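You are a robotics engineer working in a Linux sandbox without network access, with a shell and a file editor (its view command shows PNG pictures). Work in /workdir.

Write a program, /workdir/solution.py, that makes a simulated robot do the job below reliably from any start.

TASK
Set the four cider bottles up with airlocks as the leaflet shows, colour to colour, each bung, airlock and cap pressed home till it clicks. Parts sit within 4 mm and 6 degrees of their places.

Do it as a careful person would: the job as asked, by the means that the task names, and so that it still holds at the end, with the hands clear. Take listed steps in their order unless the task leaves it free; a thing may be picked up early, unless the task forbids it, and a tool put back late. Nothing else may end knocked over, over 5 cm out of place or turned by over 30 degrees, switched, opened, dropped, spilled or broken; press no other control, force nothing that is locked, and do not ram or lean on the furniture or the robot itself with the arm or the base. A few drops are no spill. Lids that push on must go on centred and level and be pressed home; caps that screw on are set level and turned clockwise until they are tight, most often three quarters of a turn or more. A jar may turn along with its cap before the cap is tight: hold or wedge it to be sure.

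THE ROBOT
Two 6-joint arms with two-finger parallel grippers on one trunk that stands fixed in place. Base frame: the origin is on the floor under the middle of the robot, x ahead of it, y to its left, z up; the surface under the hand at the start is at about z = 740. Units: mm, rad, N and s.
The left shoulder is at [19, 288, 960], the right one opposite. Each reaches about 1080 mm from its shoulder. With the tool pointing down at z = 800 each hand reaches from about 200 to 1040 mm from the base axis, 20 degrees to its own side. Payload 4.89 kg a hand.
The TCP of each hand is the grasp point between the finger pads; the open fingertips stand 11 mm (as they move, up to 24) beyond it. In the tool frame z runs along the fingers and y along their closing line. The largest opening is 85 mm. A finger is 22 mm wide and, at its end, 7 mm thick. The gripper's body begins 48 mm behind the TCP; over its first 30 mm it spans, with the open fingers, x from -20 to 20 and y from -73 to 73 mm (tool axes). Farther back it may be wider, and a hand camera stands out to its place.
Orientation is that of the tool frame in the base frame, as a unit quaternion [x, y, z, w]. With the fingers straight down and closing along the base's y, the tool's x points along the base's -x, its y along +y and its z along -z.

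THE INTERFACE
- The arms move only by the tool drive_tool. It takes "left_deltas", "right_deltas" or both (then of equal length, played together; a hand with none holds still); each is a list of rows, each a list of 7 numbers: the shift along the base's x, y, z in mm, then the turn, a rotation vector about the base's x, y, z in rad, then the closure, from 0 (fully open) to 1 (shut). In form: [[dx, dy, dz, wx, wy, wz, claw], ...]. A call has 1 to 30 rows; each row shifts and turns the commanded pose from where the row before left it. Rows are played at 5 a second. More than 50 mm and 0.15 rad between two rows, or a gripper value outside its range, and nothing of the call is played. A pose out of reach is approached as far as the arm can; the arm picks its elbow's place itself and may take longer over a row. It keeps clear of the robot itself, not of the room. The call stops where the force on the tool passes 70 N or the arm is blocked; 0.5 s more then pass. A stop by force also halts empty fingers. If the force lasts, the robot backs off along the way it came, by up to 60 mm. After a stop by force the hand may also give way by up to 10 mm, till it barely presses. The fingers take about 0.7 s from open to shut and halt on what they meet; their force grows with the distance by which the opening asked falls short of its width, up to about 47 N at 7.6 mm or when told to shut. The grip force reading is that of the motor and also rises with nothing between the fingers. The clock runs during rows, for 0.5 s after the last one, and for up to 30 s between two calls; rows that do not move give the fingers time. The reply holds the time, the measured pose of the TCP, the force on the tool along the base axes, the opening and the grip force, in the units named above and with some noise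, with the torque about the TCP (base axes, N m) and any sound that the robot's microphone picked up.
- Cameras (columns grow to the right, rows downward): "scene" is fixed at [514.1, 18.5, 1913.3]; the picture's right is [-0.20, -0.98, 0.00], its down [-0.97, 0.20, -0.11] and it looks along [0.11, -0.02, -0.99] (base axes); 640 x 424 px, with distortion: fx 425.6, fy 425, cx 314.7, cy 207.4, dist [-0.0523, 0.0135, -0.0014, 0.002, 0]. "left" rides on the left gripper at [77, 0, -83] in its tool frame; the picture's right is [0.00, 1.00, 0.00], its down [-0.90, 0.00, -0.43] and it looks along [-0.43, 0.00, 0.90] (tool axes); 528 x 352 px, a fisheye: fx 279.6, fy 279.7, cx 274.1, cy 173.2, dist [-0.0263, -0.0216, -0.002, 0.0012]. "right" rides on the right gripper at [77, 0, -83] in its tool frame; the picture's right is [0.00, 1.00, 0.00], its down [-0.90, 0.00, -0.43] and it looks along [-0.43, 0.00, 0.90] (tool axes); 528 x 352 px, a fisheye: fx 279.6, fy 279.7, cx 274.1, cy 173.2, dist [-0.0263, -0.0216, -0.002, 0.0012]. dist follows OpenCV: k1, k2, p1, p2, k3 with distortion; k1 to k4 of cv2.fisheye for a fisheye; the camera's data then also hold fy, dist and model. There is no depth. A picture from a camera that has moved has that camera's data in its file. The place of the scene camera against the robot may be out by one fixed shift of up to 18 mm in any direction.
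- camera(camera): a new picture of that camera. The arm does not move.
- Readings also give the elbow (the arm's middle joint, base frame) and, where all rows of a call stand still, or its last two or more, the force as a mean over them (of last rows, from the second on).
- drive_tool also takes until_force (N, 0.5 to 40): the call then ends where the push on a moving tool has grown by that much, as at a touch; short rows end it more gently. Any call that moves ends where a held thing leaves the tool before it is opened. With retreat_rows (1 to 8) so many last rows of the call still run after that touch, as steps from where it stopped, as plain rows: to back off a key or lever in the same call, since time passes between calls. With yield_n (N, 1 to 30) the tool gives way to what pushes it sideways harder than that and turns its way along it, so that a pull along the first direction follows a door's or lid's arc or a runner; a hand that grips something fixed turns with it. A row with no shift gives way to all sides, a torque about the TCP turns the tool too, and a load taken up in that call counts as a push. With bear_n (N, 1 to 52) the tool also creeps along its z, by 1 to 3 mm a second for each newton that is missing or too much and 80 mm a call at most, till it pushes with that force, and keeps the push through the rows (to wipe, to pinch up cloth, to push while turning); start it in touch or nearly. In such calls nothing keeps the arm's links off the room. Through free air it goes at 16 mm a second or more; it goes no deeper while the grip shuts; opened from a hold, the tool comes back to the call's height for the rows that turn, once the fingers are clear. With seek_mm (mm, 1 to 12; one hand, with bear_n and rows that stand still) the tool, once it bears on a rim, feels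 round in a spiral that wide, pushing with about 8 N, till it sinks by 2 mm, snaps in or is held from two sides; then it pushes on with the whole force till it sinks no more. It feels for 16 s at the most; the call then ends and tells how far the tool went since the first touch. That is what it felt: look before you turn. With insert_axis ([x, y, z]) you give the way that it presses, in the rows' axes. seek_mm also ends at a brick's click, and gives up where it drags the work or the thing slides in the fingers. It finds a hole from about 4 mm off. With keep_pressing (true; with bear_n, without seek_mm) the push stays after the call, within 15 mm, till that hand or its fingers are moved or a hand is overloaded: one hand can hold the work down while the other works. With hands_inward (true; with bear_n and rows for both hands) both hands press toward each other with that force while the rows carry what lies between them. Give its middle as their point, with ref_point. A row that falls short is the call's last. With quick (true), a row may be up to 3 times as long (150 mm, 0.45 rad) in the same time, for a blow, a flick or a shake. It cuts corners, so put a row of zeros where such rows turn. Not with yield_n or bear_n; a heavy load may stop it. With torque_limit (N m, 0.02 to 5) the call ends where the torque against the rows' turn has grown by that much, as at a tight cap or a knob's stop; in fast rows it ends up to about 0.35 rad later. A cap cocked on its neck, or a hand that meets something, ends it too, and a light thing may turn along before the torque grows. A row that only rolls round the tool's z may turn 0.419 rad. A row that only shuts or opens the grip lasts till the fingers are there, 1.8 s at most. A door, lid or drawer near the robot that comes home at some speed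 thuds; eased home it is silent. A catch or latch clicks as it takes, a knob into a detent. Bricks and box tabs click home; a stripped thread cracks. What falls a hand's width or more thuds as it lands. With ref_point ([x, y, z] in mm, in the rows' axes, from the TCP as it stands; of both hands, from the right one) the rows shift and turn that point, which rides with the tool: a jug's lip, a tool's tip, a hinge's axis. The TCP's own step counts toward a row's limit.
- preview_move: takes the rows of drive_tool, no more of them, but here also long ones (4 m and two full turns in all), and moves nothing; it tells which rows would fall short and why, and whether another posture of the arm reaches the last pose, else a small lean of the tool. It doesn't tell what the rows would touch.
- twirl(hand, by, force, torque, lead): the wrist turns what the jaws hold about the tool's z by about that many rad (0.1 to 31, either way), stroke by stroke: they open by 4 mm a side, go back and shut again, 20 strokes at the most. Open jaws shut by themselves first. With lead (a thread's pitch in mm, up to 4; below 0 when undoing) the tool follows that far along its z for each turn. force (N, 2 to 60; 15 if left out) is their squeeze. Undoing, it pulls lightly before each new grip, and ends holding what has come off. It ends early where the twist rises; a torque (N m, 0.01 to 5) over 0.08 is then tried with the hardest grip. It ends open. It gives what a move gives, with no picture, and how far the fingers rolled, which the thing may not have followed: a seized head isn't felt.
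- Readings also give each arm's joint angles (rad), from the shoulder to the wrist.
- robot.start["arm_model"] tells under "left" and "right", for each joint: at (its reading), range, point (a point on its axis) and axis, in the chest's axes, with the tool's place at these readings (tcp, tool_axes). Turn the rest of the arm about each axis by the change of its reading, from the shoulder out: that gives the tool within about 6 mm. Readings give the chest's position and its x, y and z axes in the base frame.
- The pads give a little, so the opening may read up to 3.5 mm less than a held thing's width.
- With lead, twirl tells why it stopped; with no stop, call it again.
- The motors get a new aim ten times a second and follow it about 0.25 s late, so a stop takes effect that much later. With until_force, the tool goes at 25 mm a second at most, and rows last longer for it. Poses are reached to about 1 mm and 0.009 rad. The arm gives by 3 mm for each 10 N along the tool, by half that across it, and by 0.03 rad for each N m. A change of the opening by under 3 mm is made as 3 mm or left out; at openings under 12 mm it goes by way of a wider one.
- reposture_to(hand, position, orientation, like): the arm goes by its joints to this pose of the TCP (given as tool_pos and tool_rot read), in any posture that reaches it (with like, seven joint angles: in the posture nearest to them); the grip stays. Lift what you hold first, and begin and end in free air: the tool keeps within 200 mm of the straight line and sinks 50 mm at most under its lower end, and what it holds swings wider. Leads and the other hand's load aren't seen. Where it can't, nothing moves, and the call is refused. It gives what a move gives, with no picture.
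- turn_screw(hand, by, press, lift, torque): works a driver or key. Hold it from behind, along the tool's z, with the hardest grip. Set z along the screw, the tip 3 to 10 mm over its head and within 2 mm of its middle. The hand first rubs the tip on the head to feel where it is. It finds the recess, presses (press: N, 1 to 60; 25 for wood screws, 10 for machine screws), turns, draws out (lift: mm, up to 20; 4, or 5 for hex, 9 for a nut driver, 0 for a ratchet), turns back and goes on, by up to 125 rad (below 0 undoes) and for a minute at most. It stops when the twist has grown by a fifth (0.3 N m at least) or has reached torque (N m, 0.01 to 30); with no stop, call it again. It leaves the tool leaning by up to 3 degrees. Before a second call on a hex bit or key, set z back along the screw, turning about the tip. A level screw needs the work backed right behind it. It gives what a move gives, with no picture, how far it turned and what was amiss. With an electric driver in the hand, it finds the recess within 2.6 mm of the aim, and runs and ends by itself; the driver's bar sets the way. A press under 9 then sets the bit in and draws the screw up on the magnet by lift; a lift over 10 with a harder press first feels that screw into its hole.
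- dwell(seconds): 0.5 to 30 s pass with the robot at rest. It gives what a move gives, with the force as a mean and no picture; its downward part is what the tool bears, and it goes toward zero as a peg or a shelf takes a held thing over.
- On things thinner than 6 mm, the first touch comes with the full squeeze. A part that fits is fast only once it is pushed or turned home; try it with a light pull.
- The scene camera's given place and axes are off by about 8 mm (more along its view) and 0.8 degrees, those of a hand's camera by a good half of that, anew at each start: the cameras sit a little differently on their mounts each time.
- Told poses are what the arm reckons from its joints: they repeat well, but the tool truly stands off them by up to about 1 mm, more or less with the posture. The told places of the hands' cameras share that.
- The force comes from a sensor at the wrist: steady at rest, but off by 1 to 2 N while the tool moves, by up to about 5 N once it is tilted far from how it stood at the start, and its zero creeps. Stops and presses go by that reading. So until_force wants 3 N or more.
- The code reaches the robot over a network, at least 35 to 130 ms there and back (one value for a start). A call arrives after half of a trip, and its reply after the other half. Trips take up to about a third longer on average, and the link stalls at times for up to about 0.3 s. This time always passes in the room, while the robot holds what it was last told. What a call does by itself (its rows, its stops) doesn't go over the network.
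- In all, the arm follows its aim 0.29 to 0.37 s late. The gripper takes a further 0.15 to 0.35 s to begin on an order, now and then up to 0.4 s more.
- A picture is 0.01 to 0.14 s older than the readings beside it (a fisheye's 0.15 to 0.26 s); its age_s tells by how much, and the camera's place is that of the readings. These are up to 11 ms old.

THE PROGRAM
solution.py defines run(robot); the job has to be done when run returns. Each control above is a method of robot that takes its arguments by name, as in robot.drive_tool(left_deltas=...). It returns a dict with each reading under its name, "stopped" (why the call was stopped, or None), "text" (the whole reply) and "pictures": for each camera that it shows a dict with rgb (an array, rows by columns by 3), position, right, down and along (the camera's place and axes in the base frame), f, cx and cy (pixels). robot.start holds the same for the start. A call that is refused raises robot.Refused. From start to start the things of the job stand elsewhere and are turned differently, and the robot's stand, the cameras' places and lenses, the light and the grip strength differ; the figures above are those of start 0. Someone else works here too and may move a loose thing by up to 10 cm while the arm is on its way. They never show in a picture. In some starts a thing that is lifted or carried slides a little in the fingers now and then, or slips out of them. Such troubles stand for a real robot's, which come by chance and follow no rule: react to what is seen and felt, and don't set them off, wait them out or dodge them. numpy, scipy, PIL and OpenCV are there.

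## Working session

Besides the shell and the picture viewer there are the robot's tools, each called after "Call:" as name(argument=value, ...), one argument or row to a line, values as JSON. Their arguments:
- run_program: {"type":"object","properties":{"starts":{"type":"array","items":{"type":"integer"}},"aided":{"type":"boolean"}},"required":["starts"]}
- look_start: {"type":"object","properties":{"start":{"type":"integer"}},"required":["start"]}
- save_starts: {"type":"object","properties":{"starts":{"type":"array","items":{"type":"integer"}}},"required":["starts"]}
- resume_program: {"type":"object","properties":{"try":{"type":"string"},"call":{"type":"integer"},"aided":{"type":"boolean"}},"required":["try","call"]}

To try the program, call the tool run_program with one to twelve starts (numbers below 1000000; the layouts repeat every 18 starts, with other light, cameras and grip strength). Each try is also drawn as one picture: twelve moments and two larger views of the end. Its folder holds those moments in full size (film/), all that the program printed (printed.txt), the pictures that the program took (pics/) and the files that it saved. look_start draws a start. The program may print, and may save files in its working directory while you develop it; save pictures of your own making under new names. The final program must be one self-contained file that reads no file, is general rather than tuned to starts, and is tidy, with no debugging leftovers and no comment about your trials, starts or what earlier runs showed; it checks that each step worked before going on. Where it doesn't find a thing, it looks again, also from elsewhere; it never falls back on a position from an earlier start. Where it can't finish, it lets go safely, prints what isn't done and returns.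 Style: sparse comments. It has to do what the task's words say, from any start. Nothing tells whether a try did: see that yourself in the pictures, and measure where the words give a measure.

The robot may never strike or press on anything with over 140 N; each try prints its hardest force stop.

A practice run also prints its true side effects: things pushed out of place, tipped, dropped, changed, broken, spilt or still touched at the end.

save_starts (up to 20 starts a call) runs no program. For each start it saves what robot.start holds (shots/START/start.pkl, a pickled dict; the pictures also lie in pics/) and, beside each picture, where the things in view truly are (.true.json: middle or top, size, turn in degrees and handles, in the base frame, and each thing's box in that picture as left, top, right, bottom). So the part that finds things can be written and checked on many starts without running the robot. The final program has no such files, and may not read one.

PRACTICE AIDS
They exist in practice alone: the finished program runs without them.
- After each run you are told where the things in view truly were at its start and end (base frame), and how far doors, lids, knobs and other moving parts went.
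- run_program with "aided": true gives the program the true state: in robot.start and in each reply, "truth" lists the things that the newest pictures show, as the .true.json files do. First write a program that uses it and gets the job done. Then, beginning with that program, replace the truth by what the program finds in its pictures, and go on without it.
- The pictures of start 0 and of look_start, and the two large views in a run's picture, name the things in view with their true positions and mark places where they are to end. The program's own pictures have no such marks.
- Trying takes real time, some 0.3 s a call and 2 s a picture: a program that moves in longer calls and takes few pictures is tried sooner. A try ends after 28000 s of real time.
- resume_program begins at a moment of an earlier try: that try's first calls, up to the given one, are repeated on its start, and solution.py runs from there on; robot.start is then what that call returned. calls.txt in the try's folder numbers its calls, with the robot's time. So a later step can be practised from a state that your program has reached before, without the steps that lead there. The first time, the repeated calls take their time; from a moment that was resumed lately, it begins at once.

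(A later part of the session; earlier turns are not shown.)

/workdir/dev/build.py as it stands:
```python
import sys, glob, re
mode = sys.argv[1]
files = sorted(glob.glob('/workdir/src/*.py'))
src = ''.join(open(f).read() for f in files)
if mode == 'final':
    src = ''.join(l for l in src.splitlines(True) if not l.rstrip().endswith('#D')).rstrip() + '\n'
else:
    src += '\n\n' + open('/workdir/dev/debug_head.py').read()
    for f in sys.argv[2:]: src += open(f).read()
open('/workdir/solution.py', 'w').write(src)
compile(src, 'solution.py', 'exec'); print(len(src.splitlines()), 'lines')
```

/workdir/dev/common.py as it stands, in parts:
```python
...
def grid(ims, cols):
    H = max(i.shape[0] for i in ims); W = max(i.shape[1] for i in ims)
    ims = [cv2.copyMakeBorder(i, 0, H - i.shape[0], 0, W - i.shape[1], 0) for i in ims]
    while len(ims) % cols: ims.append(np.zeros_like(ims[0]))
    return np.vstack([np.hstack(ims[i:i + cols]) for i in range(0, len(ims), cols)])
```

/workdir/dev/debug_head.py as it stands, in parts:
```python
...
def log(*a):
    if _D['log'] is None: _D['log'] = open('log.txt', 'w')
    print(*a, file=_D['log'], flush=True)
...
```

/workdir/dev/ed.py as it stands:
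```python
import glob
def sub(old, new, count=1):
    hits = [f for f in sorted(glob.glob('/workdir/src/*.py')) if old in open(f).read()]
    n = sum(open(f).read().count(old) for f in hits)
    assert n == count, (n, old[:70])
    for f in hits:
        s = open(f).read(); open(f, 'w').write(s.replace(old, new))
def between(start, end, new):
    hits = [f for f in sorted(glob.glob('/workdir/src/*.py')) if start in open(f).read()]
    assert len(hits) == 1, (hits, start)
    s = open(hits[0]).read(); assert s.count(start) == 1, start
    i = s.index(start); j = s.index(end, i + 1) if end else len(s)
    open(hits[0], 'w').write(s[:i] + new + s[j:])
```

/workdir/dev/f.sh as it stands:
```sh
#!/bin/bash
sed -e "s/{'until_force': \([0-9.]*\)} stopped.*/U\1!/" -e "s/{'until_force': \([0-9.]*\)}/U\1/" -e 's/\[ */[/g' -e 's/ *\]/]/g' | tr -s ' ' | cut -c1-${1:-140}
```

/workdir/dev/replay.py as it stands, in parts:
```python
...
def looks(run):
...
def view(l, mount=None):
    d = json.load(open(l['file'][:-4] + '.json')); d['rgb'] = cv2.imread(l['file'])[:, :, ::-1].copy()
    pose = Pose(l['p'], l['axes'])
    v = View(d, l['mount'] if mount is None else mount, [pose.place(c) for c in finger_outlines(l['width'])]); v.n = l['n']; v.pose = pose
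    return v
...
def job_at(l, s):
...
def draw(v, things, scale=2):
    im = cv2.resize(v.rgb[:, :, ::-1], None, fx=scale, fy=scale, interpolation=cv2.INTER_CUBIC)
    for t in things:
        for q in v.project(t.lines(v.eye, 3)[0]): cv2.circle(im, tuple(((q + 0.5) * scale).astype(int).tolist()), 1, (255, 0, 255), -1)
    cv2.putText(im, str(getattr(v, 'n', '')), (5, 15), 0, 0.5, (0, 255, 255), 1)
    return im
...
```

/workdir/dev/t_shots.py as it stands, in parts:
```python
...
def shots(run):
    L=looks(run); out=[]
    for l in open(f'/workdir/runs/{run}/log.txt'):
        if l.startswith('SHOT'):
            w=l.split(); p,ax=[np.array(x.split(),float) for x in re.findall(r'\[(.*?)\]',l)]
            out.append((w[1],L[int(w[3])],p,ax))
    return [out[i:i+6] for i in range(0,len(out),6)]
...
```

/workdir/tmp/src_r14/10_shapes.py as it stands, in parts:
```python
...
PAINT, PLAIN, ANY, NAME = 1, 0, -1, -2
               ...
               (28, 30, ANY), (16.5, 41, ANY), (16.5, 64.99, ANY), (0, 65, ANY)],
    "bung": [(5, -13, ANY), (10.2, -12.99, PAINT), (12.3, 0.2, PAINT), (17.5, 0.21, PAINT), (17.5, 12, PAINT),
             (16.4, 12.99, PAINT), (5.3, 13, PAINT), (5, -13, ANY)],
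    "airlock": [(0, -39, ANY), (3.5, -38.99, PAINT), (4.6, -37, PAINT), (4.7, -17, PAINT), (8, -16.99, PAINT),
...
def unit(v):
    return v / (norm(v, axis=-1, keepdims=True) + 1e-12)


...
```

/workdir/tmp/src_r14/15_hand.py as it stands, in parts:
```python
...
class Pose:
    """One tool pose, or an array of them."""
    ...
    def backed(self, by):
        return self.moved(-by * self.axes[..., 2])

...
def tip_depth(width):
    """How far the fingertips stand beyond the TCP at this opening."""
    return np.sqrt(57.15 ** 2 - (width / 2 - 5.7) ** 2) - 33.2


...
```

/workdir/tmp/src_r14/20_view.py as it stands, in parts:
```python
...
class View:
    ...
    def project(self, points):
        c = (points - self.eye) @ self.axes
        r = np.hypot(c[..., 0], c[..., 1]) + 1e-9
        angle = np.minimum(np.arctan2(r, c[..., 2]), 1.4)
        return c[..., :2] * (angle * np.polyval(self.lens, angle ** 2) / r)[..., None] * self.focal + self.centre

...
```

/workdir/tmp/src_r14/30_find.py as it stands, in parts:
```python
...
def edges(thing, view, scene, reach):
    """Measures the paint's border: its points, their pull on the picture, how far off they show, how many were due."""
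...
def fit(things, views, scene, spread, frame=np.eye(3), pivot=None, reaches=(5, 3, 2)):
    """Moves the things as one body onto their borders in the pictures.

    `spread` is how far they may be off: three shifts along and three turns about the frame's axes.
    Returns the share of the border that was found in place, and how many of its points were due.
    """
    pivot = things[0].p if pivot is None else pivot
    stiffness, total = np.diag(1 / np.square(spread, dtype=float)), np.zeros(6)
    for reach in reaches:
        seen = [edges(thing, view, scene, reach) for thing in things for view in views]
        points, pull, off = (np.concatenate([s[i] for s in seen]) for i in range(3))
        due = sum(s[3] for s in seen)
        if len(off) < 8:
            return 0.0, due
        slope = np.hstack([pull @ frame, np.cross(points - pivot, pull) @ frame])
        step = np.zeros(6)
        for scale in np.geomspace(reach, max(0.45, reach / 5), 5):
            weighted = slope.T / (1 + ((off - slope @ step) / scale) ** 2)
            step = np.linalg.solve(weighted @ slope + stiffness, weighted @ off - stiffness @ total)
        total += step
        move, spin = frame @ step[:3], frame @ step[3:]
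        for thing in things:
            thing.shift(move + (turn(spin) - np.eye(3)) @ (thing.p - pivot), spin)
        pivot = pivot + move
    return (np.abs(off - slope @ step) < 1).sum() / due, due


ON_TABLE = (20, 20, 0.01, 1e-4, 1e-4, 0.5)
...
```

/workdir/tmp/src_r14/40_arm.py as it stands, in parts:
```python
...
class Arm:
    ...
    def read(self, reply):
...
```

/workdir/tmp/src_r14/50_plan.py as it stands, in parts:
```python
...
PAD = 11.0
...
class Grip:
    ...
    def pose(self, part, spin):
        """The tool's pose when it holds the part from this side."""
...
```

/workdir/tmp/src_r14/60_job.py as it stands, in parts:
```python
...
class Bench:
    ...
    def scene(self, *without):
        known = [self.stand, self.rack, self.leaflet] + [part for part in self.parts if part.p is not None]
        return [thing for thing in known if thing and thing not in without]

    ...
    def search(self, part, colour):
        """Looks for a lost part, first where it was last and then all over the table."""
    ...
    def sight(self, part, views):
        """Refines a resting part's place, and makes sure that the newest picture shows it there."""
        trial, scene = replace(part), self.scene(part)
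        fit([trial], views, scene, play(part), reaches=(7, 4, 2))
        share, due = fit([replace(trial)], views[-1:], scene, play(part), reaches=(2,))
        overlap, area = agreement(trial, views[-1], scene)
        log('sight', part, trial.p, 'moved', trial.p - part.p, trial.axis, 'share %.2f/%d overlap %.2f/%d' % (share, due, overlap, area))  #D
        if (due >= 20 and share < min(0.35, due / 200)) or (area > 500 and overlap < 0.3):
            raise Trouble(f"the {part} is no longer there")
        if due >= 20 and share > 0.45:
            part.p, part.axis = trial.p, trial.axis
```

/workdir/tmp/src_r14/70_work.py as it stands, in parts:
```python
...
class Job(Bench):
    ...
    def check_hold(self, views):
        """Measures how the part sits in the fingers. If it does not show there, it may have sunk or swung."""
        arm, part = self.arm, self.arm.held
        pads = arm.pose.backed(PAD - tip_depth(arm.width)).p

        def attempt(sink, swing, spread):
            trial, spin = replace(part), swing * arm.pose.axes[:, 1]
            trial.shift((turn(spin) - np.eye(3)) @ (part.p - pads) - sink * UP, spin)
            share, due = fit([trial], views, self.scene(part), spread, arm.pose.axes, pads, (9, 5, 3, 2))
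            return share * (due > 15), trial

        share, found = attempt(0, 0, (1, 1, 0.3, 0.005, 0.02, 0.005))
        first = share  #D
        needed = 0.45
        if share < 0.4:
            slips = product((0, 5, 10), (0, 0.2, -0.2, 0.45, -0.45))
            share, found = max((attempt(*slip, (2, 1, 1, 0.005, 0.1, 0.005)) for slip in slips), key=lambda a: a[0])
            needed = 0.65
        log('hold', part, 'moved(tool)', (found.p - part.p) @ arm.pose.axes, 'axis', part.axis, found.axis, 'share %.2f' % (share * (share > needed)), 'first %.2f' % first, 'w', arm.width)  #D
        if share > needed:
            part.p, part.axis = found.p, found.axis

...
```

```bash
cd /workdir/dev && cat > t_b.py <<'EOF'
from replay import *
L = looks('014_start36'); ims=[]
for n in (278, 281):
    l=L[n]; j=job_at(l,36); v=view(l); b=[p for p in j.parts if str(p)=='red bung'][0]
    c=v.project(b.p).astype(int)
    for th in ([b],[]):
        im=draw(v,th,4); ims.append(im[max(0,(c[1]-60)*4):(c[1]+60)*4,(c[0]-60)*4:(c[0]+60)*4])
cv2.imwrite('/workdir/tmp/a.png', grid(ims,2))
EOF
python t_b.py
```

```text
(no output)
```

View /workdir/tmp/a.png

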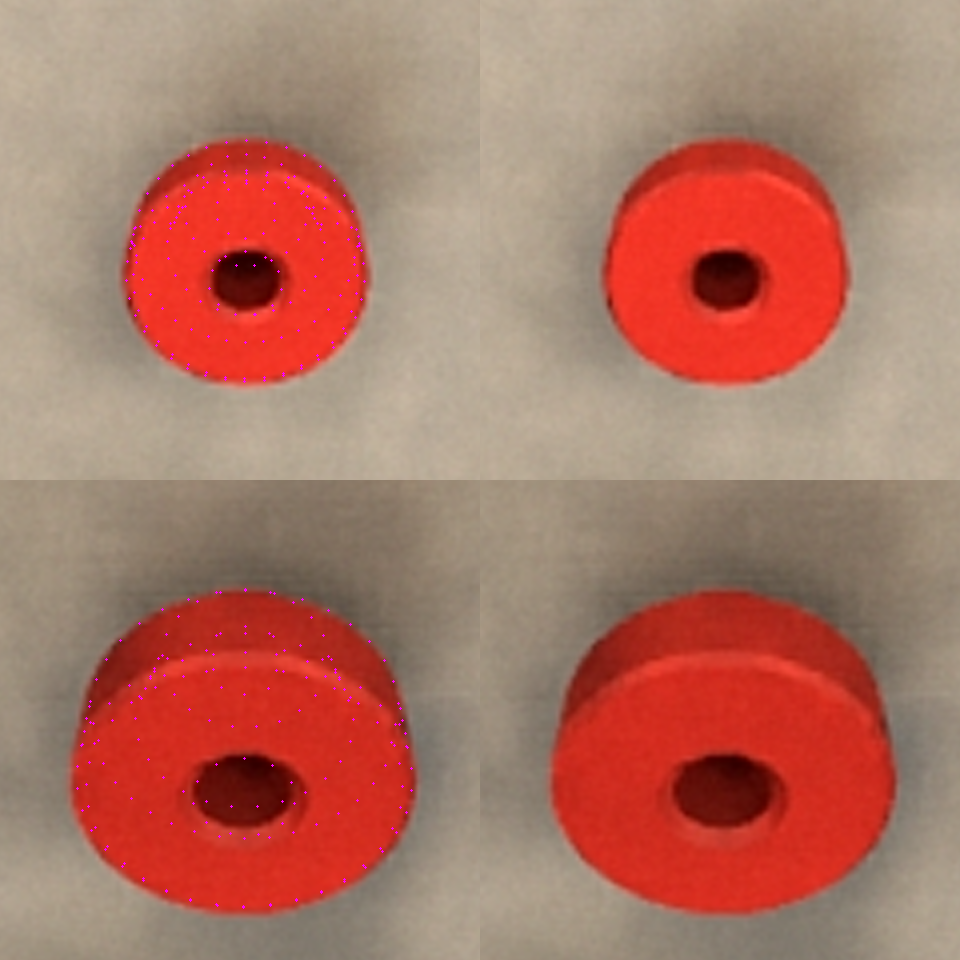

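```bash
cd /workdir/dev && cat > t_b.py <<'EOF'
from replay import *
import re
sol.log=lambda *a:None
for run in sorted(glob.glob('/workdir/runs/01[24]_start*')):
    run=os.path.basename(run); s=int(run.split('start')[1]); L=looks(run)
    lines=open(f'/workdir/runs/{run}/log.txt').read().splitlines()
    res=[]
    for a,b in zip(lines,lines[1:]):
        if b.startswith('sight') and ' bung ' in b and 'look' in a and ' 753. ' in b and int(re.search(r'share [0-9.]+/(\d+)',b).group(1))>110:
            n=int(a.split()[0][1:]); l=L[n]; j=job_at(l,s); v=view(l); p=[p for p in j.parts if str(p)==' '.join(b.split()[1:3])][0]
            sh=fit([p],[v],j.scene(p),ON_TABLE,reaches=(7,7,7))[0]
            pts,pull,off,due=edges(p,v,j.scene(p),3)
            if len(off)<60: continue
            mm=off/norm(pull,axis=1); t=unit((v.eye-p.p)*[1,1,0]); c=(pts-p.p)@t/17.5
            res.append([np.median(mm[c>0.6]),np.median(mm[abs(c)<0.4]),np.median(mm[c<-0.6]),sh]); 
            print(run,p,l['arm'],np.round(res[-1],2))
EOF
python t_b.py
```

```text
012_start19 green bung left [-0.24  0.25  0.03  0.82]
012_start19 yellow bung left [-0.04  0.15  0.1   0.83]
012_start19 blue bung left [0.01 0.26 0.2  0.84]
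012_start20 red bung left [0.07 0.37 0.24 0.77]
012_start20 green bung left [0.01 0.29 0.49 0.65]
012_start20 yellow bung left [0.09 0.27 0.35 0.81]
012_start20 blue bung left [0.06 0.32 0.3  0.81]
012_start22 red bung left [0.1  0.3  0.11 0.79]
012_start22 green bung left [0.03 0.34 0.12 0.79]
012_start22 yellow bung left [-0.1   0.07  0.12  0.84]
012_start23 red bung left [-0.05  0.22  0.03  0.83]
012_start23 green bung right [0.03 0.41 0.31 0.72]
012_start23 yellow bung right [-0.09  0.21  0.19  0.84]
012_start23 blue bung right [0.1  0.33 0.22 0.79]
012_start24 red bung left [0.11 0.43 0.24 0.7 ]
012_start24 green bung left [0.18 0.53 0.32 0.51]
012_start24 yellow bung left [0.06 0.22 0.49 0.74]
012_start24 blue bung right [0.01 0.32 0.16 0.8 ]
012_start30 red bung left [0.1  0.36 0.33 0.8 ]
012_start30 green bung left [0.04 0.48 0.33 0.63]
012_start30 yellow bung left [-0.09  0.3   0.17  0.81]
012_start30 blue bung left [-0.01  0.33  0.2   0.81]
014_start36 red bung left [0.22 0.57 0.53 0.24]
014_start36 red bung left [0.06 0.57 0.6  0.29]
014_start36 red bung left [0.19 0.51 0.63 0.33]
014_start36 green bung left [0.08 0.59 0.7  0.3 ]
014_start36 green bung left [0.03 0.59 0.74 0.31]
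014_start36 green bung left [0.14 0.55 0.82 0.31]
014_start36 yellow bung right [0.08 0.37 0.65 0.55]
014_start36 blue bung right [0.14 0.44 0.36 0.66]
014_start43 red bung left [0.15 0.37 0.29 0.74]
014_start43 green bung left [0.12 0.38 0.3  0.78]
014_start43 yellow bung left [0.03 0.33 0.2  0.8 ]
014_start43 blue bung left [-0.03  0.32  0.2   0.8 ]
014_start44 red bung left [0.17 0.53 0.56 0.29]
014_start44 red bung left [0.06 0.54 0.54 0.36]
014_start44 green bung left [0.02 0.53 0.53 0.29]
014_start44 yellow bung left [0.08 0.45 0.52 0.43]
014_start44 blue bung right [-0.01  0.34  0.29  0.81]
014_start45 red bung left [0.14 0.54 0.52 0.29]
014_start45 red bung left [-0.05  0.45  0.54  0.48]
014_start45 green bung left [0.18 0.61 0.63 0.28]
014_start45 green bung left [-0.04  0.56  0.83  0.32]
014_start45 yellow bung left [0.16 0.35 0.54 0.57]
014_start45 blue bung left [0.06 0.6  0.65 0.29]
014_start45 blue bung left [0.2  0.55 0.53 0.3 ]
014_start46 red bung left [0.09 0.44 0.41 0.64]
014_start46 green bung left [0.02 0.52 0.54 0.38]
014_start46 yellow bung left [0.02 0.41 0.48 0.54]
014_start46 blue bung right [0.07 0.28 0.11 0.81]
014_start47 red bung left [0.08 0.36 0.32 0.69]
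014_start47 green bung left [0.13 0.46 0.25 0.58]
014_start47 yellow bung left [0.12 0.3  0.46 0.66]
014_start47 blue bung left [0.03 0.34 0.23 0.78]
```

```bash
cd /workdir && for s in 43 46; do grep -B1 -A22 "TROUBLE" runs/014_start$s/log.txt | grep -v "^   \." | dev/f.sh 170; done; for k in bottle airlock float cap; do echo $k; grep -h "^sight.* $k " runs/014_start*/log.txt | awk '{for(i=1;i<=NF;i++) if($i=="share") print $(i+1), $(i+3)}' | sort | head -14 | tr '\n' ';'; echo; done; for k in bottle bung airlock float cap; do echo hold $k; grep -h "^hold.* $k " runs/014_start*/log.txt | awk '{for(i=1;i<=NF;i++) if($i=="share") print $(i+3) ">" $(i+1)}' | sort | head -24 | tr '\n' ' '; echo; done
```

```text
sight green bottle [899.76 625.81 805.] moved [-0.08 -0.57 0.] [0. -0. 1.] share 0.65/54 overlap 0.29/505
TROUBLE the green bottle is no longer there
search green bottle [899.85 626.38 805.]
found green bottle [899.77 626.24 805.] [-0. -0. 1.] 0.93 True
PLAN green bottle [900. 626. 805.] left h56 w33 [15. 240. 240.] [855. 160. 817.] home 0.6
--
sight blue bottle [772.57 374.09 805.] moved [0. 0. 0.] [0. 0. 1.] share 0.00/69 overlap 0.00/807
TROUBLE the blue bottle is no longer there
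search blue bottle [772.57 374.09 805.]
found blue bottle [689. 387.84 805.] [0. 0. 1.] 0.92 True
PLAN blue bottle [689. 388. 805.] left h56 w33 [-15. 280. 280.] [860. -8. 817.] home 1.2
sight green bottle [768.66 312.58 805.] moved [-0.01 0.01 -0.] [-0. -0. 1.] share 0.00/120 overlap 0.00/1339
TROUBLE the green bottle is no longer there
search green bottle [768.66 312.57 805.]
found green bottle [856.75 288.99 805.] [-0. 0. 1.] 0.93 True
bottle
0.00/0 0.00/0;0.00/0 0.00/22;0.00/120 0.00/1339;0.00/69 0.00/807;0.31/16 0.26/140;0.41/49 0.24/276;0.42/45 0.13/182;0.56/34 0.08/196;0.61/49 0.42/324;0.64/102 0.48/924;0.65/54 0.29/505;0.67/39 0.00/0;0.67/45 0.57/309;0.67/45 0.67/411;
airlock
0.00/142 0.00/1600;0.69/105 0.86/969;0.70/98 0.88/1019;0.72/103 0.86/949;0.72/112 0.83/1074;0.72/144 0.87/3423;0.74/105 0.76/940;0.76/196 0.82/3691;0.77/193 0.85/2693;0.78/107 0.86/1009;0.78/151 0.86/1848;0.80/105 0.82/871;0.80/142 0.84/2278;0.81/129 0.84/1224;
float
0.88/34 0.97/815;0.89/35 0.99/739;0.91/32 0.94/662;0.91/33 0.92/720;0.92/36 0.97/905;0.94/31 0.97/605;0.94/32 0.97/666;0.94/34 0.95/808;0.94/34 0.98/811;0.94/35 0.96/842;0.94/36 0.94/911;0.95/37 0.96/840;0.97/32 0.92/643;0.97/32 0.92/664;
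cap
0.44/109 0.93/5089;0.44/115 0.94/4785;0.45/116 0.83/5861;0.47/124 0.95/6491;0.50/115 0.93/5706;0.50/116 0.84/5750;0.50/117 0.94/5864;0.53/115 0.68/5729;0.56/86 0.95/3363;0.56/87 0.71/3431;0.56/87 0.97/3426;0.58/109 0.97/5563;0.58/115 0.83/5835;0.58/86 0.95/3363;
hold bottle
0.58>0.58 0.63>0.63 0.63>0.63 0.64>0.64 0.66>0.66 0.66>0.66 0.66>0.66 0.67>0.67 0.67>0.67 0.68>0.68 0.68>0.68 0.69>0.69 0.69>0.69 0.70>0.70 0.70>0.70 0.74>0.74 0.74>0.74 0.82>0.82 0.84>0.84 0.85>0.85 0.86>0.86 0.87>0.87 0.87>0.87 0.88>0.88 
hold bung
0.24>0.00 0.25>0.00 0.25>0.00 0.27>0.00 0.28>0.00 0.29>0.00 0.30>0.00 0.30>0.00 0.31>0.00 0.32>0.00 0.32>0.00 0.32>0.00 0.33>0.00 0.34>0.00 0.35>0.00 0.35>0.00 0.35>0.00 0.36>0.00 0.36>0.00 0.37>0.00 0.37>0.00 0.38>0.00 0.39>0.00 0.40>0.00 
hold airlock
0.53>0.53 0.56>0.56 0.57>0.57 0.58>0.58 0.66>0.66 0.67>0.67 0.72>0.72 0.72>0.72 0.73>0.73 0.73>0.73 0.74>0.74 0.76>0.76 0.78>0.78 0.78>0.78 0.79>0.79 0.81>0.81 0.82>0.82 0.83>0.83 0.84>0.84 0.84>0.84 0.85>0.85 0.85>0.85 0.85>0.85 0.87>0.87 
hold float
0.00>0.00 0.00>0.00 0.00>0.00 0.00>0.00 0.00>0.00 0.00>0.00 0.00>0.00 0.00>0.00 0.00>0.00 0.00>0.00 0.00>0.00 0.11>0.00 0.14>0.00 0.14>0.00 0.18>0.00 0.20>0.00 0.21>0.00 0.22>0.00 0.27>0.00 0.33>0.00 0.34>0.00 0.34>0.00 0.37>0.00 0.41>0.00 
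hold cap
0.30>0.00 0.30>0.00 0.30>0.00 0.31>0.00 0.33>0.00 0.33>0.00 0.37>0.00 0.38>0.00 0.38>0.00 0.38>0.00 0.43>0.00 0.48>0.48 0.48>0.48 0.49>0.49 0.50>0.50 0.50>0.50 0.51>0.51 0.52>0.52 0.54>0.54 0.54>0.54 0.54>0.54 0.58>0.58 0.61>0.61 0.65>0.65 
```

```bash
cd /workdir/dev && python - <<'EOF'
from ed import *
sub('''(12.3, 0.2, PAINT), (17.5, 0.21, PAINT), (17.5, 12, PAINT),
             (16.4, 12.99, PAINT)''','''(12.3, 0.5, PAINT), (17.8, 0.51, PAINT), (17.8, 12, PAINT),
             (16.8, 12.99, PAINT)''')
sub("return (np.abs(off - slope @ step) < 1).sum() / due, due","return (np.abs(off - slope @ step) < np.maximum(1, 0.6 * norm(pull, axis=1))).sum() / due, due")
sub("        if (due >= 20 and share < min(0.35, due / 200)) or (area > 500 and overlap < 0.3):",
    "        if (due >= 20 and share < min(0.35, due / 200) and overlap < 0.8) or (area > 500 and overlap + share < 0.7):")
EOF
cat t_hold.py; cat common.py | head -20
```

```text
from replay import *
from collections import defaultdict
sol.log=lambda *a:None
rng=np.random.default_rng(0); res=defaultdict(list)
for run in sys.argv[1:]:
    s=int(run.split('start')[1]); L=looks(run); seen=set()
    for n,l in L.items():
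        h=[(i,x) for i,x in enumerate(l['state']['held']) if x is not None]
        if not h: continue
        j=job_at(l,s); a=j.arm=j.arms[h[0][0]]; part=a.held=j.parts[h[0][1]]; a.pose=Pose(l['p'],l['axes']); a.width=l['width']
        hover=part.p[2]<TABLE+HOME[part.kind]+ENTRY[part.kind]+10
        if (h[0][1],hover) in seen or part.p[2]<800: continue
        seen.add((h[0][1],hover)); v=[view(l)]; p0,a0=part.p.copy(),part.axis.copy()
        tip=lambda: part.p-HALF[part.kind]*part.axis
        t0=tip(); j.check_hold(v); t1=tip()
        part.p,part.axis=p0,a0; sp=rng.normal(0,.15)*a.pose.axes[:,1]; pads=a.pose.backed(-11).p
        part.shift((turn(sp)-np.eye(3))@(p0-pads)+rng.uniform(2,8)*UP,sp); j.check_hold(v); j.check_hold(v)
        res[part.kind,bool(hover)].append((norm((t1-t0)[:2]),abs(t1-t0)[2],norm((tip()-t1)[:2]),abs(tip()-t1)[2]))
for k,r in res.items(): print(k,len(r),'plain xy,z / slid xy,z: median',np.median(r,0),'90%',np.percentile(r,90,axis=0),'max',np.max(r,0))
import glob, json, os, sys, time, pickle
_src = ''.join(open(f).read() for f in sorted(glob.glob('/workdir/src/*.py')))
open('/workdir/tmp/sol.py', 'w').write(_src)
sys.path.insert(0, '/workdir/tmp')
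from sol import *
import sol
np.set_printoptions(suppress=True, precision=2, linewidth=170)
_A = np.array([[0, 1, 0], [-0.9029, 0, -0.4298], [-0.4298, 0, 0.9029]]).T
def loadview(f, mount, width=85):
    d = json.load(open(f[:-4] + '.json')); d['rgb'] = cv2.imread(f)[:, :, ::-1].copy()
    Rt = np.array([d['right'], d['down'], d['along']]).T @ _A.T
    tcp = np.array(d['position']) - Rt @ [77.3, 0, -82.7]
    v = View(d, mount, [tcp + o @ Rt.T for o in finger_outlines(width)]); v.name = os.path.basename(f); v.tcp = tcp; v.Rt = Rt
    return v
def survey(s, run='004'):
    out = {}
    for h in ('left', 'right'):
        f = f'/workdir/tmp/m_{s}_{h}.npy'; m = np.load(f) if os.path.exists(f) else np.zeros(6)
        out[h] = [loadview(g, m) for g in sorted(glob.glob(f'/workdir/runs/{run}_start{s}/pics/*_{h}.png'))]
        if not os.path.exists(f): calibrate(out[h]); np.save(f, m)
```

```bash
cd /workdir/dev && timeout 560 python t_hold.py 014_start36 014_start44 014_start45 014_start43; cat > t_b.py <<'EOF'
from replay import *
sol.log=lambda *a: print(*a[:2], a[3], *a[7:])
ims=[]
for run,kind in (('014_start36','bung'),('014_start44','bung'),('014_start36','cap'),('014_start44','cap'),('014_start45','float'),('014_start36','float')):
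    s=int(run.split('start')[1]); L=looks(run); k=0
    for n,l in L.items():
        h=[(i,x) for i,x in enumerate(l['state']['held']) if x is not None]
        if not h or l['state']['parts'][h[0][1]]['kind']!=kind: continue
        j=job_at(l,s); a=j.arm=j.arms[h[0][0]]; part=a.held=j.parts[h[0][1]]; a.pose=Pose(l['p'],l['axes']); a.width=l['width']
        v=view(l); j.check_hold([v]); c=v.project(part.p).astype(int)
        im=draw(v,[part],2.5); x,y=(c*2.5).astype(int); im=cv2.copyMakeBorder(im,160,160,160,160,0); ims.append(im[y:y+320,x:x+320]); k+=1
        if k==2: break
cv2.imwrite('/workdir/tmp/a.png', grid(ims,4))
EOF
python t_b.py
```

```text
('bottle', False) 16 plain xy,z / slid xy,z: median [0.73 0.04 0.65 4.29] 90% [1.22 0.14 1.34 6.92] max [1.48 0.36 1.52 7.38]
('bottle', True) 16 plain xy,z / slid xy,z: median [0.35 0.02 0.89 4.79] 90% [0.89 0.07 1.68 6.45] max [1.06 0.17 3.06 6.97]
('bung', False) 16 plain xy,z / slid xy,z: median [0.   0.   2.63 5.37] 90% [0.   0.   5.72 7.73] max [ 0.    0.   10.15  8.  ]
('bung', True) 16 plain xy,z / slid xy,z: median [0.62 0.13 1.54 2.59] 90% [1.08 0.45 4.14 5.96] max [5.03 0.52 4.57 8.5 ]
('airlock', False) 16 plain xy,z / slid xy,z: median [0.63 0.18 0.34 1.01] 90% [0.95 0.49 1.25 2.45] max [1.56 0.75 9.72 3.88]
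('airlock', True) 16 plain xy,z / slid xy,z: median [0.23 0.08 0.67 0.46] 90% [0.54 0.23 1.81 1.98] max [ 0.64  0.3  13.25  9.77]
('float', False) 16 plain xy,z / slid xy,z: median [0.   0.   5.26 6.22] 90% [ 0.57  0.07 10.29  7.72] max [ 1.37  0.18 36.78  8.5 ]
('float', True) 16 plain xy,z / slid xy,z: median [0.   0.   4.21 3.99] 90% [0.67 0.03 7.28 7.71] max [ 0.94  0.13 14.78  9.98]
('cap', False) 16 plain xy,z / slid xy,z: median [0.37 0.11 2.15 3.98] 90% [0.73 0.33 5.4  7.64] max [0.97 0.37 5.74 8.37]
('cap', True) 16 plain xy,z / slid xy,z: median [0.21 0.12 1.68 2.84] 90% [0.39 0.23 3.89 6.95] max [0.74 0.3  7.45 8.01]
hold red bung [-3.96 -1.69  4.29] share 0.00 first 0.34 w 24.0
hold red bung [-0.36  0.17 -0.22] share 0.78 first 0.78 w 34.6
hold red bung [-0.27 -1.55  0.08] share 0.00 first 0.44 w 26.4
hold red bung [-0.72  0.01 -0.34] share 0.76 first 0.76 w 34.8
hold red cap [ 0.06 -0.03  0.05] share 0.48 first 0.48 w 40.3
hold red cap [ 1.29  0.17 -0.15] share 0.00 first 0.31 w 40.3
hold red cap [ 0.58 -0.01  0.1 ] share 0.77 first 0.77 w 40.7
hold red cap [-0.08 -0.23  0.12] share 0.79 first 0.79 w 40.7
hold white float [-0.52 -0.38 -0.04] share 0.00 first 0.41 w 20.7
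hold white float [-4.37 -0.1  -0.37] share 0.00 first 0.24 w 20.7
hold white float [-0.13  0.04 -0.02] share 0.46 first 0.46 w 20.8
hold white float [ 0.05  0.04 -0.03] share 0.50 first 0.50 w 20.8
```

View /workdir/tmp/a.png

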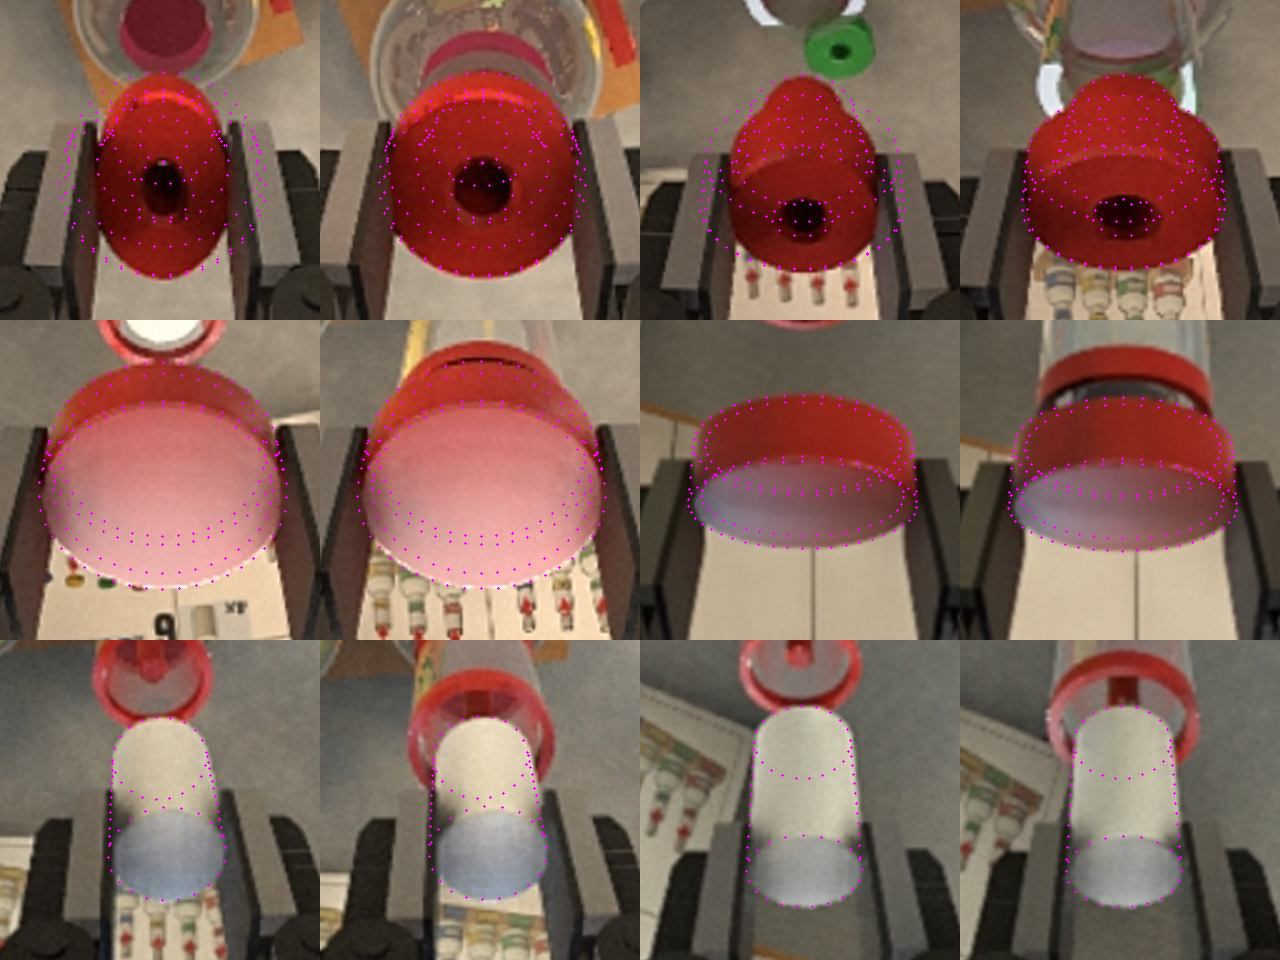

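```bash
cd /workdir/dev && python - <<'EOF'
from ed import *
sub('''        pads = arm.pose.backed(PAD - tip_depth(arm.width)).p

''','''        pads = arm.pose.backed(PAD - tip_depth(arm.width)).p
        if part.kind == "bung" and arm.width < 32:  # squashed, it has no known outline
            return

''')
EOF
cd .. && python dev/build.py dev
```

```text
1569 lines
```

Call:
run_program(
  starts=[49,50,51,52,53,39],
)

```text
start 49: the program ran to its end; ended at 1088 s after 660 calls; force stops 0; side effects: none; picture: runs/015_start49/film.png
truly, at the start (base frame, mm): bottle stand middle [757.0, 100.0, 758.0], turned -92.0 degrees; red label bottle middle [796.0, 509.0, 805.0], turned -128.0 degrees; white float middle [574.0, 353.0, 758.0], turned 173.0 degrees; green label bottle middle [553.0, 128.0, 805.0], turned 146.0 degrees; white float middle [873.0, 226.0, 758.0], turned 12.0 degrees; yellow label bottle middle [845.0, 389.0, 805.0], turned -104.0 degrees; white float middle [606.0, 17.0, 758.0], turned 110.0 degrees; blue label bottle middle [553.0, 615.0, 805.0], turned 72.0 degrees; white float middle [523.0, -90.0, 758.0], turned 99.0 degrees; red bung middle [576.0, 483.0, 753.0], turned -129.0 degrees; red airlock middle [641.0, -185.0, 757.0], turned 161.0 degrees; red dust cap middle [872.0, -250.0, 746.0], turned 25.0 degrees; green bung middle [594.0, 244.0, 753.0], turned -170.0 degrees; green airlock middle [848.0, -160.0, 757.0], turned -71.0 degrees; green dust cap middle [899.0, -384.0, 746.0], turned 45.0 degrees; yellow bung middle [688.0, 466.0, 753.0], turned 160.0 degrees
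truly, at the end (base frame, mm): bottle stand middle [758.0, 100.0, 758.0], turned -92.0 degrees; red label bottle middle [761.0, 227.0, 817.0], turned -91.0 degrees; white float middle [755.0, -25.0, 930.0], turned 144.0 degrees; green label bottle middle [759.0, 142.0, 817.0], turned -92.0 degrees; white float middle [760.0, 227.0, 930.0], turned 61.0 degrees; yellow label bottle middle [756.0, 58.0, 817.0], turned -91.0 degrees; white float middle [759.0, 142.0, 930.0], turned 136.0 degrees; blue label bottle middle [755.0, -25.0, 817.0], turned -92.0 degrees; white float middle [756.0, 58.0, 930.0], turned 121.0 degrees; red bung middle [761.0, 227.0, 881.0], turned -146.0 degrees; red airlock middle [761.0, 227.0, 911.0], turned -150.0 degrees; red dust cap middle [761.0, 227.0, 948.0], turned -35.0 degrees; green bung middle [759.0, 142.0, 881.0], turned 179.0 degrees; green airlock middle [759.0, 142.0, 911.0], turned -170.0 degrees; green dust cap middle [759.0, 142.0, 948.0], turned 85.0 degrees; yellow bung middle [756.0, 58.0, 881.0], turned 122.0 degrees
All four bottles are set up.

start 50: the program ran to its end; ended at 1172 s after 729 calls; force stops 0; side effects: none; picture: runs/015_start50/film.png
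truly, at the start (base frame, mm): bottle stand middle [755.0, 150.0, 758.0], turned -90.0 degrees; red label bottle middle [816.0, 475.0, 805.0], turned -130.0 degrees; white float middle [652.0, 172.0, 758.0], turned 22.0 degrees; green label bottle middle [729.0, 661.0, 805.0], turned -44.0 degrees; white float middle [539.0, 66.0, 758.0], turned 165.0 degrees; yellow label bottle middle [866.0, 136.0, 805.0], turned -163.0 degrees; white float middle [643.0, 126.0, 758.0], turned 13.0 degrees; blue label bottle middle [600.0, 344.0, 805.0], turned 100.0 degrees; white float middle [649.0, -71.0, 758.0], turned -102.0 degrees; red bung middle [541.0, 455.0, 753.0], turned 161.0 degrees; red airlock middle [853.0, -183.0, 757.0], turned 52.0 degrees; red dust cap middle [514.0, -93.0, 746.0], turned -17.0 degrees; green bung middle [731.0, 572.0, 753.0], turned -157.0 degrees; green airlock middle [724.0, -340.0, 757.0], turned -119.0 degrees; green dust cap middle [667.0, 44.0, 746.0], turned 104.0 degrees; yellow bung middle [510.0, 341.0, 753.0], turned 179.0 degrees
truly, at the end (base frame, mm): bottle stand middle [756.0, 150.0, 758.0], turned -90.0 degrees; red label bottle middle [755.0, 276.0, 817.0], turned -89.0 degrees; white float middle [754.0, 275.0, 930.0], turned -34.0 degrees; green label bottle middle [755.0, 192.0, 817.0], turned -90.0 degrees; white float middle [756.0, 24.0, 930.0], turned 167.0 degrees; yellow label bottle middle [756.0, 108.0, 817.0], turned -89.0 degrees; white float middle [754.0, 191.0, 930.0], turned 13.0 degrees; blue label bottle middle [756.0, 24.0, 817.0], turned -91.0 degrees; white float middle [756.0, 108.0, 930.0], turned -84.0 degrees; red bung middle [755.0, 276.0, 881.0], turned 144.0 degrees; red airlock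 middle [755.0, 276.0, 911.0], turned -140.0 degrees; red dust cap middle [755.0, 276.0, 948.0], turned 24.0 degrees; green bung middle [755.0, 192.0, 881.0], turned 170.0 degrees; green airlock middle [755.0, 192.0, 911.0], turned -179.0 degrees; green dust cap middle [755.0, 192.0, 948.0], turned 94.0 degrees; yellow bung middle [756.0, 108.0, 881.0], turned 167.0 degrees
the green bung is not in the hand; looking again
All four bottles are set up.

start 51: the program ran to its end; ended at 1202 s after 719 calls; force stops 0; side effects: none; picture: runs/015_start51/film.png
truly, at the start (base frame, mm): bottle stand middle [755.0, 50.0, 758.0], turned -90.0 degrees; red label bottle middle [825.0, 466.0, 805.0], turned 143.0 degrees; white float middle [872.0, 146.0, 758.0], turned 146.0 degrees; green label bottle middle [686.0, 521.0, 805.0], turned 127.0 degrees; white float middle [560.0, -127.0, 758.0], turned -38.0 degrees; yellow label bottle middle [758.0, 304.0, 805.0], turned -77.0 degrees; white float middle [547.0, 227.0, 758.0], turned -112.0 degrees; blue label bottle middle [645.0, 301.0, 805.0], turned 52.0 degrees; white float middle [864.0, -22.0, 758.0], turned 172.0 degrees; red bung middle [616.0, 177.0, 753.0], turned -161.0 degrees; red airlock middle [555.0, -327.0, 757.0], turned 56.0 degrees; red dust cap middle [661.0, -21.0, 746.0], turned 41.0 degrees; green bung middle [524.0, 371.0, 753.0], turned 128.0 degrees; green airlock middle [653.0, -394.0, 757.0], turned -117.0 degrees; green dust cap middle [848.0, -71.0, 746.0], turned 86.0 degrees; yellow bung middle [595.0, 554.0, 753.0], turned 145.0 degrees
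truly, at the end (base frame, mm): bottle stand middle [756.0, 50.0, 758.0], turned -90.0 degrees; red label bottle middle [756.0, 176.0, 817.0], turned -90.0 degrees; white float middle [756.0, 176.0, 930.0], turned -161.0 degrees; green label bottle middle [757.0, 92.0, 817.0], turned -90.0 degrees; white float middle [757.0, 8.0, 930.0], turned -16.0 degrees; yellow label bottle middle [757.0, 8.0, 817.0], turned -90.0 degrees; white float middle [756.0, -76.0, 930.0], turned -129.0 degrees; blue label bottle middle [757.0, -76.0, 817.0], turned -91.0 degrees; white float middle [757.0, 92.0, 930.0], turned 123.0 degrees; red bung middle [756.0, 176.0, 881.0], turned -157.0 degrees; red airlock middle [756.0, 176.0, 911.0], turned -161.0 degrees; red dust cap middle [756.0, 176.0, 948.0], turned 31.0 degrees; green bung middle [757.0, 92.0, 881.0], turned 96.0 degrees; green airlock middle [757.0, 92.0, 911.0], turned -150.0 degrees; green dust cap middle [757.0, 92.0, 948.0], turned -14.0 degrees; yellow bung middle [757.0, 8.0, 881.0], turned 88.0 degrees
All four bottles are set up.

start 52: the program ran to its end; ended at 1225 s after 764 calls; force stops 0; side effects: none; picture: runs/015_start52/film.png
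truly, at the start (base frame, mm): bottle stand middle [731.0, 98.0, 758.0], turned -90.0 degrees; red label bottle middle [854.0, 528.0, 805.0], turned 122.0 degrees; white float middle [540.0, 26.0, 758.0], turned 88.0 degrees; green label bottle middle [683.0, 472.0, 805.0], turned -31.0 degrees; white float middle [822.0, 197.0, 758.0], turned -174.0 degrees; yellow label bottle middle [987.0, 401.0, 805.0], turned 45.0 degrees; white float middle [623.0, 39.0, 758.0], turned 5.0 degrees; blue label bottle middle [570.0, 232.0, 805.0], turned -40.0 degrees; white float middle [832.0, 17.0, 758.0], turned -106.0 degrees; red bung middle [552.0, 362.0, 753.0], turned 68.0 degrees; red airlock middle [538.0, -269.0, 757.0], turned -166.0 degrees; red dust cap middle [866.0, 77.0, 746.0], turned -58.0 degrees; green bung middle [592.0, 116.0, 753.0], turned 70.0 degrees; green airlock middle [605.0, -159.0, 757.0], turned -92.0 degrees; green dust cap middle [883.0, -270.0, 746.0], turned -95.0 degrees; yellow bung middle [714.0, 350.0, 753.0], turned -71.0 degrees
truly, at the end (base frame, mm): bottle stand middle [732.0, 98.0, 758.0], turned -90.0 degrees; red label bottle middle [732.0, 224.0, 817.0], turned -91.0 degrees; white float middle [732.0, -27.0, 930.0], turned 79.0 degrees; green label bottle middle [732.0, 140.0, 817.0], turned -90.0 degrees; white float middle [731.0, 224.0, 930.0], turned -21.0 degrees; yellow label bottle middle [732.0, 56.0, 817.0], turned -91.0 degrees; white float middle [732.0, 141.0, 930.0], turned 16.0 degrees; blue label bottle middle [732.0, -27.0, 817.0], turned -89.0 degrees; white float middle [732.0, 56.0, 930.0], turned 13.0 degrees; red bung middle [732.0, 224.0, 881.0], turned 58.0 degrees; red airlock middle [732.0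, 224.0, 911.0], turned -139.0 degrees; red dust cap middle [732.0, 224.0, 948.0], turned -118.0 degrees; green bung middle [732.0, 140.0, 881.0], turned 80.0 degrees; green airlock middle [732.0, 140.0, 911.0], turned -150.0 degrees; green dust cap middle [732.0, 140.0, 948.0], turned -65.0 degrees; yellow bung middle [732.0, 56.0, 881.0], turned -56.0 degrees
All four bottles are set up.

start 53: the program ran to its end; ended at 1297 s after 785 calls; force stops 0; side effects: none; picture: runs/015_start53/film.png
truly, at the start (base frame, mm): bottle stand middle [705.0, 50.0, 758.0], turned -90.0 degrees; red label bottle middle [612.0, 459.0, 805.0], turned 134.0 degrees; white float middle [578.0, 151.0, 758.0], turned 89.0 degrees; green label bottle middle [496.0, 467.0, 805.0], turned 148.0 degrees; white float middle [479.0, -217.0, 758.0], turned 162.0 degrees; yellow label bottle middle [742.0, 337.0, 805.0], turned 154.0 degrees; white float middle [820.0, 82.0, 758.0], turned 22.0 degrees; blue label bottle middle [733.0, 492.0, 805.0], turned 118.0 degrees; white float middle [847.0, -114.0, 758.0], turned -111.0 degrees; red bung middle [547.0, 93.0, 753.0], turned -109.0 degrees; red airlock middle [628.0, -404.0, 757.0], turned -83.0 degrees; red dust cap middle [825.0, 4.0, 746.0], turned -123.0 degrees; green bung middle [561.0, 374.0, 753.0], turned 74.0 degrees; green airlock middle [808.0, -317.0, 757.0], turned -149.0 degrees; green dust cap middle [836.0, -205.0, 746.0], turned -16.0 degrees; yellow bung middle [636.0, 287.0, 753.0], turned -37.0 degrees
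truly, at the end (base frame, mm): bottle stand middle [705.0, 50.0, 758.0], turned -90.0 degrees; red label bottle middle [705.0, 176.0, 817.0], turned -89.0 degrees; white float middle [705.0, 175.0, 930.0], turned 92.0 degrees; green label bottle middle [706.0, 91.0, 817.0], turned -90.0 degrees; white float middle [705.0, -76.0, 930.0], turned 169.0 degrees; yellow label bottle middle [706.0, 7.0, 817.0], turned -90.0 degrees; white float middle [707.0, 91.0, 930.0], turned 59.0 degrees; blue label bottle middle [705.0, -76.0, 817.0], turned -89.0 degrees; white float middle [706.0, 7.0, 930.0], turned -127.0 degrees; red bung middle [705.0, 176.0, 881.0], turned -147.0 degrees; red airlock middle [705.0, 176.0, 911.0], turned -159.0 degrees; red dust cap middle [705.0, 176.0, 948.0], turned 177.0 degrees; green bung middle [706.0, 91.0, 881.0], turned 51.0 degrees; green airlock middle [706.0, 91.0, 911.0], turned -139.0 degrees; green dust cap middle [706.0, 91.0, 948.0], turned 4.0 degrees; yellow bung middle [706.0, 7.0, 881.0], turned -48.0 degrees
the red bottle is no longer there; looking again
the red bottle is not in the hand; looking again
the yellow bottle is not in the hand; looking again
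All four bottles are set up.

start 39: the program ran to its end; ended at 1100 s after 692 calls; force stops 0; side effects: none; picture: runs/015_start39/film.png
truly, at the start (base frame, mm): bottle stand middle [705.0, 0.0, 758.0], turned -90.0 degrees; red label bottle middle [904.0, 345.0, 805.0], turned -137.0 degrees; white float middle [493.0, 217.0, 758.0], turned 28.0 degrees; green label bottle middle [624.0, 453.0, 805.0], turned 180.0 degrees; white float middle [462.0, 103.0, 758.0], turned 98.0 degrees; yellow label bottle middle [814.0, 101.0, 805.0], turned 104.0 degrees; white float middle [616.0, -33.0, 758.0], turned -171.0 degrees; blue label bottle middle [554.0, 58.0, 805.0], turned 134.0 degrees; white float middle [611.0, -73.0, 758.0], turned -173.0 degrees; red bung middle [514.0, 268.0, 753.0], turned -86.0 degrees; red airlock middle [564.0, -256.0, 757.0], turned 43.0 degrees; red dust cap middle [594.0, -171.0, 746.0], turned -33.0 degrees; green bung middle [550.0, 200.0, 753.0], turned 127.0 degrees; green airlock middle [655.0, -482.0, 779.0], turned -4.0 degrees; green dust cap middle [469.0, -183.0, 746.0], turned -132.0 degrees; yellow bung middle [550.0, 373.0, 753.0], turned -151.0 degrees
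truly, at the end (base frame, mm): bottle stand middle [706.0, 0.0, 758.0], turned -90.0 degrees; red label bottle middle [705.0, 126.0, 817.0], turned -89.0 degrees; white float middle [705.0, -127.0, 930.0], turned -12.0 degrees; green label bottle middle [706.0, 42.0, 817.0], turned -89.0 degrees; white float middle [705.0, -41.0, 930.0], turned 80.0 degrees; yellow label bottle middle [705.0, -42.0, 817.0], turned -91.0 degrees; white float middle [704.0, 126.0, 930.0], turned 169.0 degrees; blue label bottle middle [706.0, -127.0, 817.0], turned -91.0 degrees; white float middle [707.0, 42.0, 930.0], turned 176.0 degrees; red bung middle [705.0, 126.0, 881.0], turned -136.0 degrees; red airlock middle [705.0, 126.0, 911.0], turned -150.0 degrees; red dust cap middle [705.0, 126.0, 948.0], turned -23.0 degrees; green bung middle [706.0, 42.0, 881.0], turned 122.0 degrees; green airlock middle [706.0, 42.0, 911.0], turned 36.0 degrees; green dust cap middle [706.0, 42.0, 948.0], turned -102.0 degrees; yellow bung middle [705.0, -42.0, 881.0], turned 169.0 degrees
All four bottles are set up.
```

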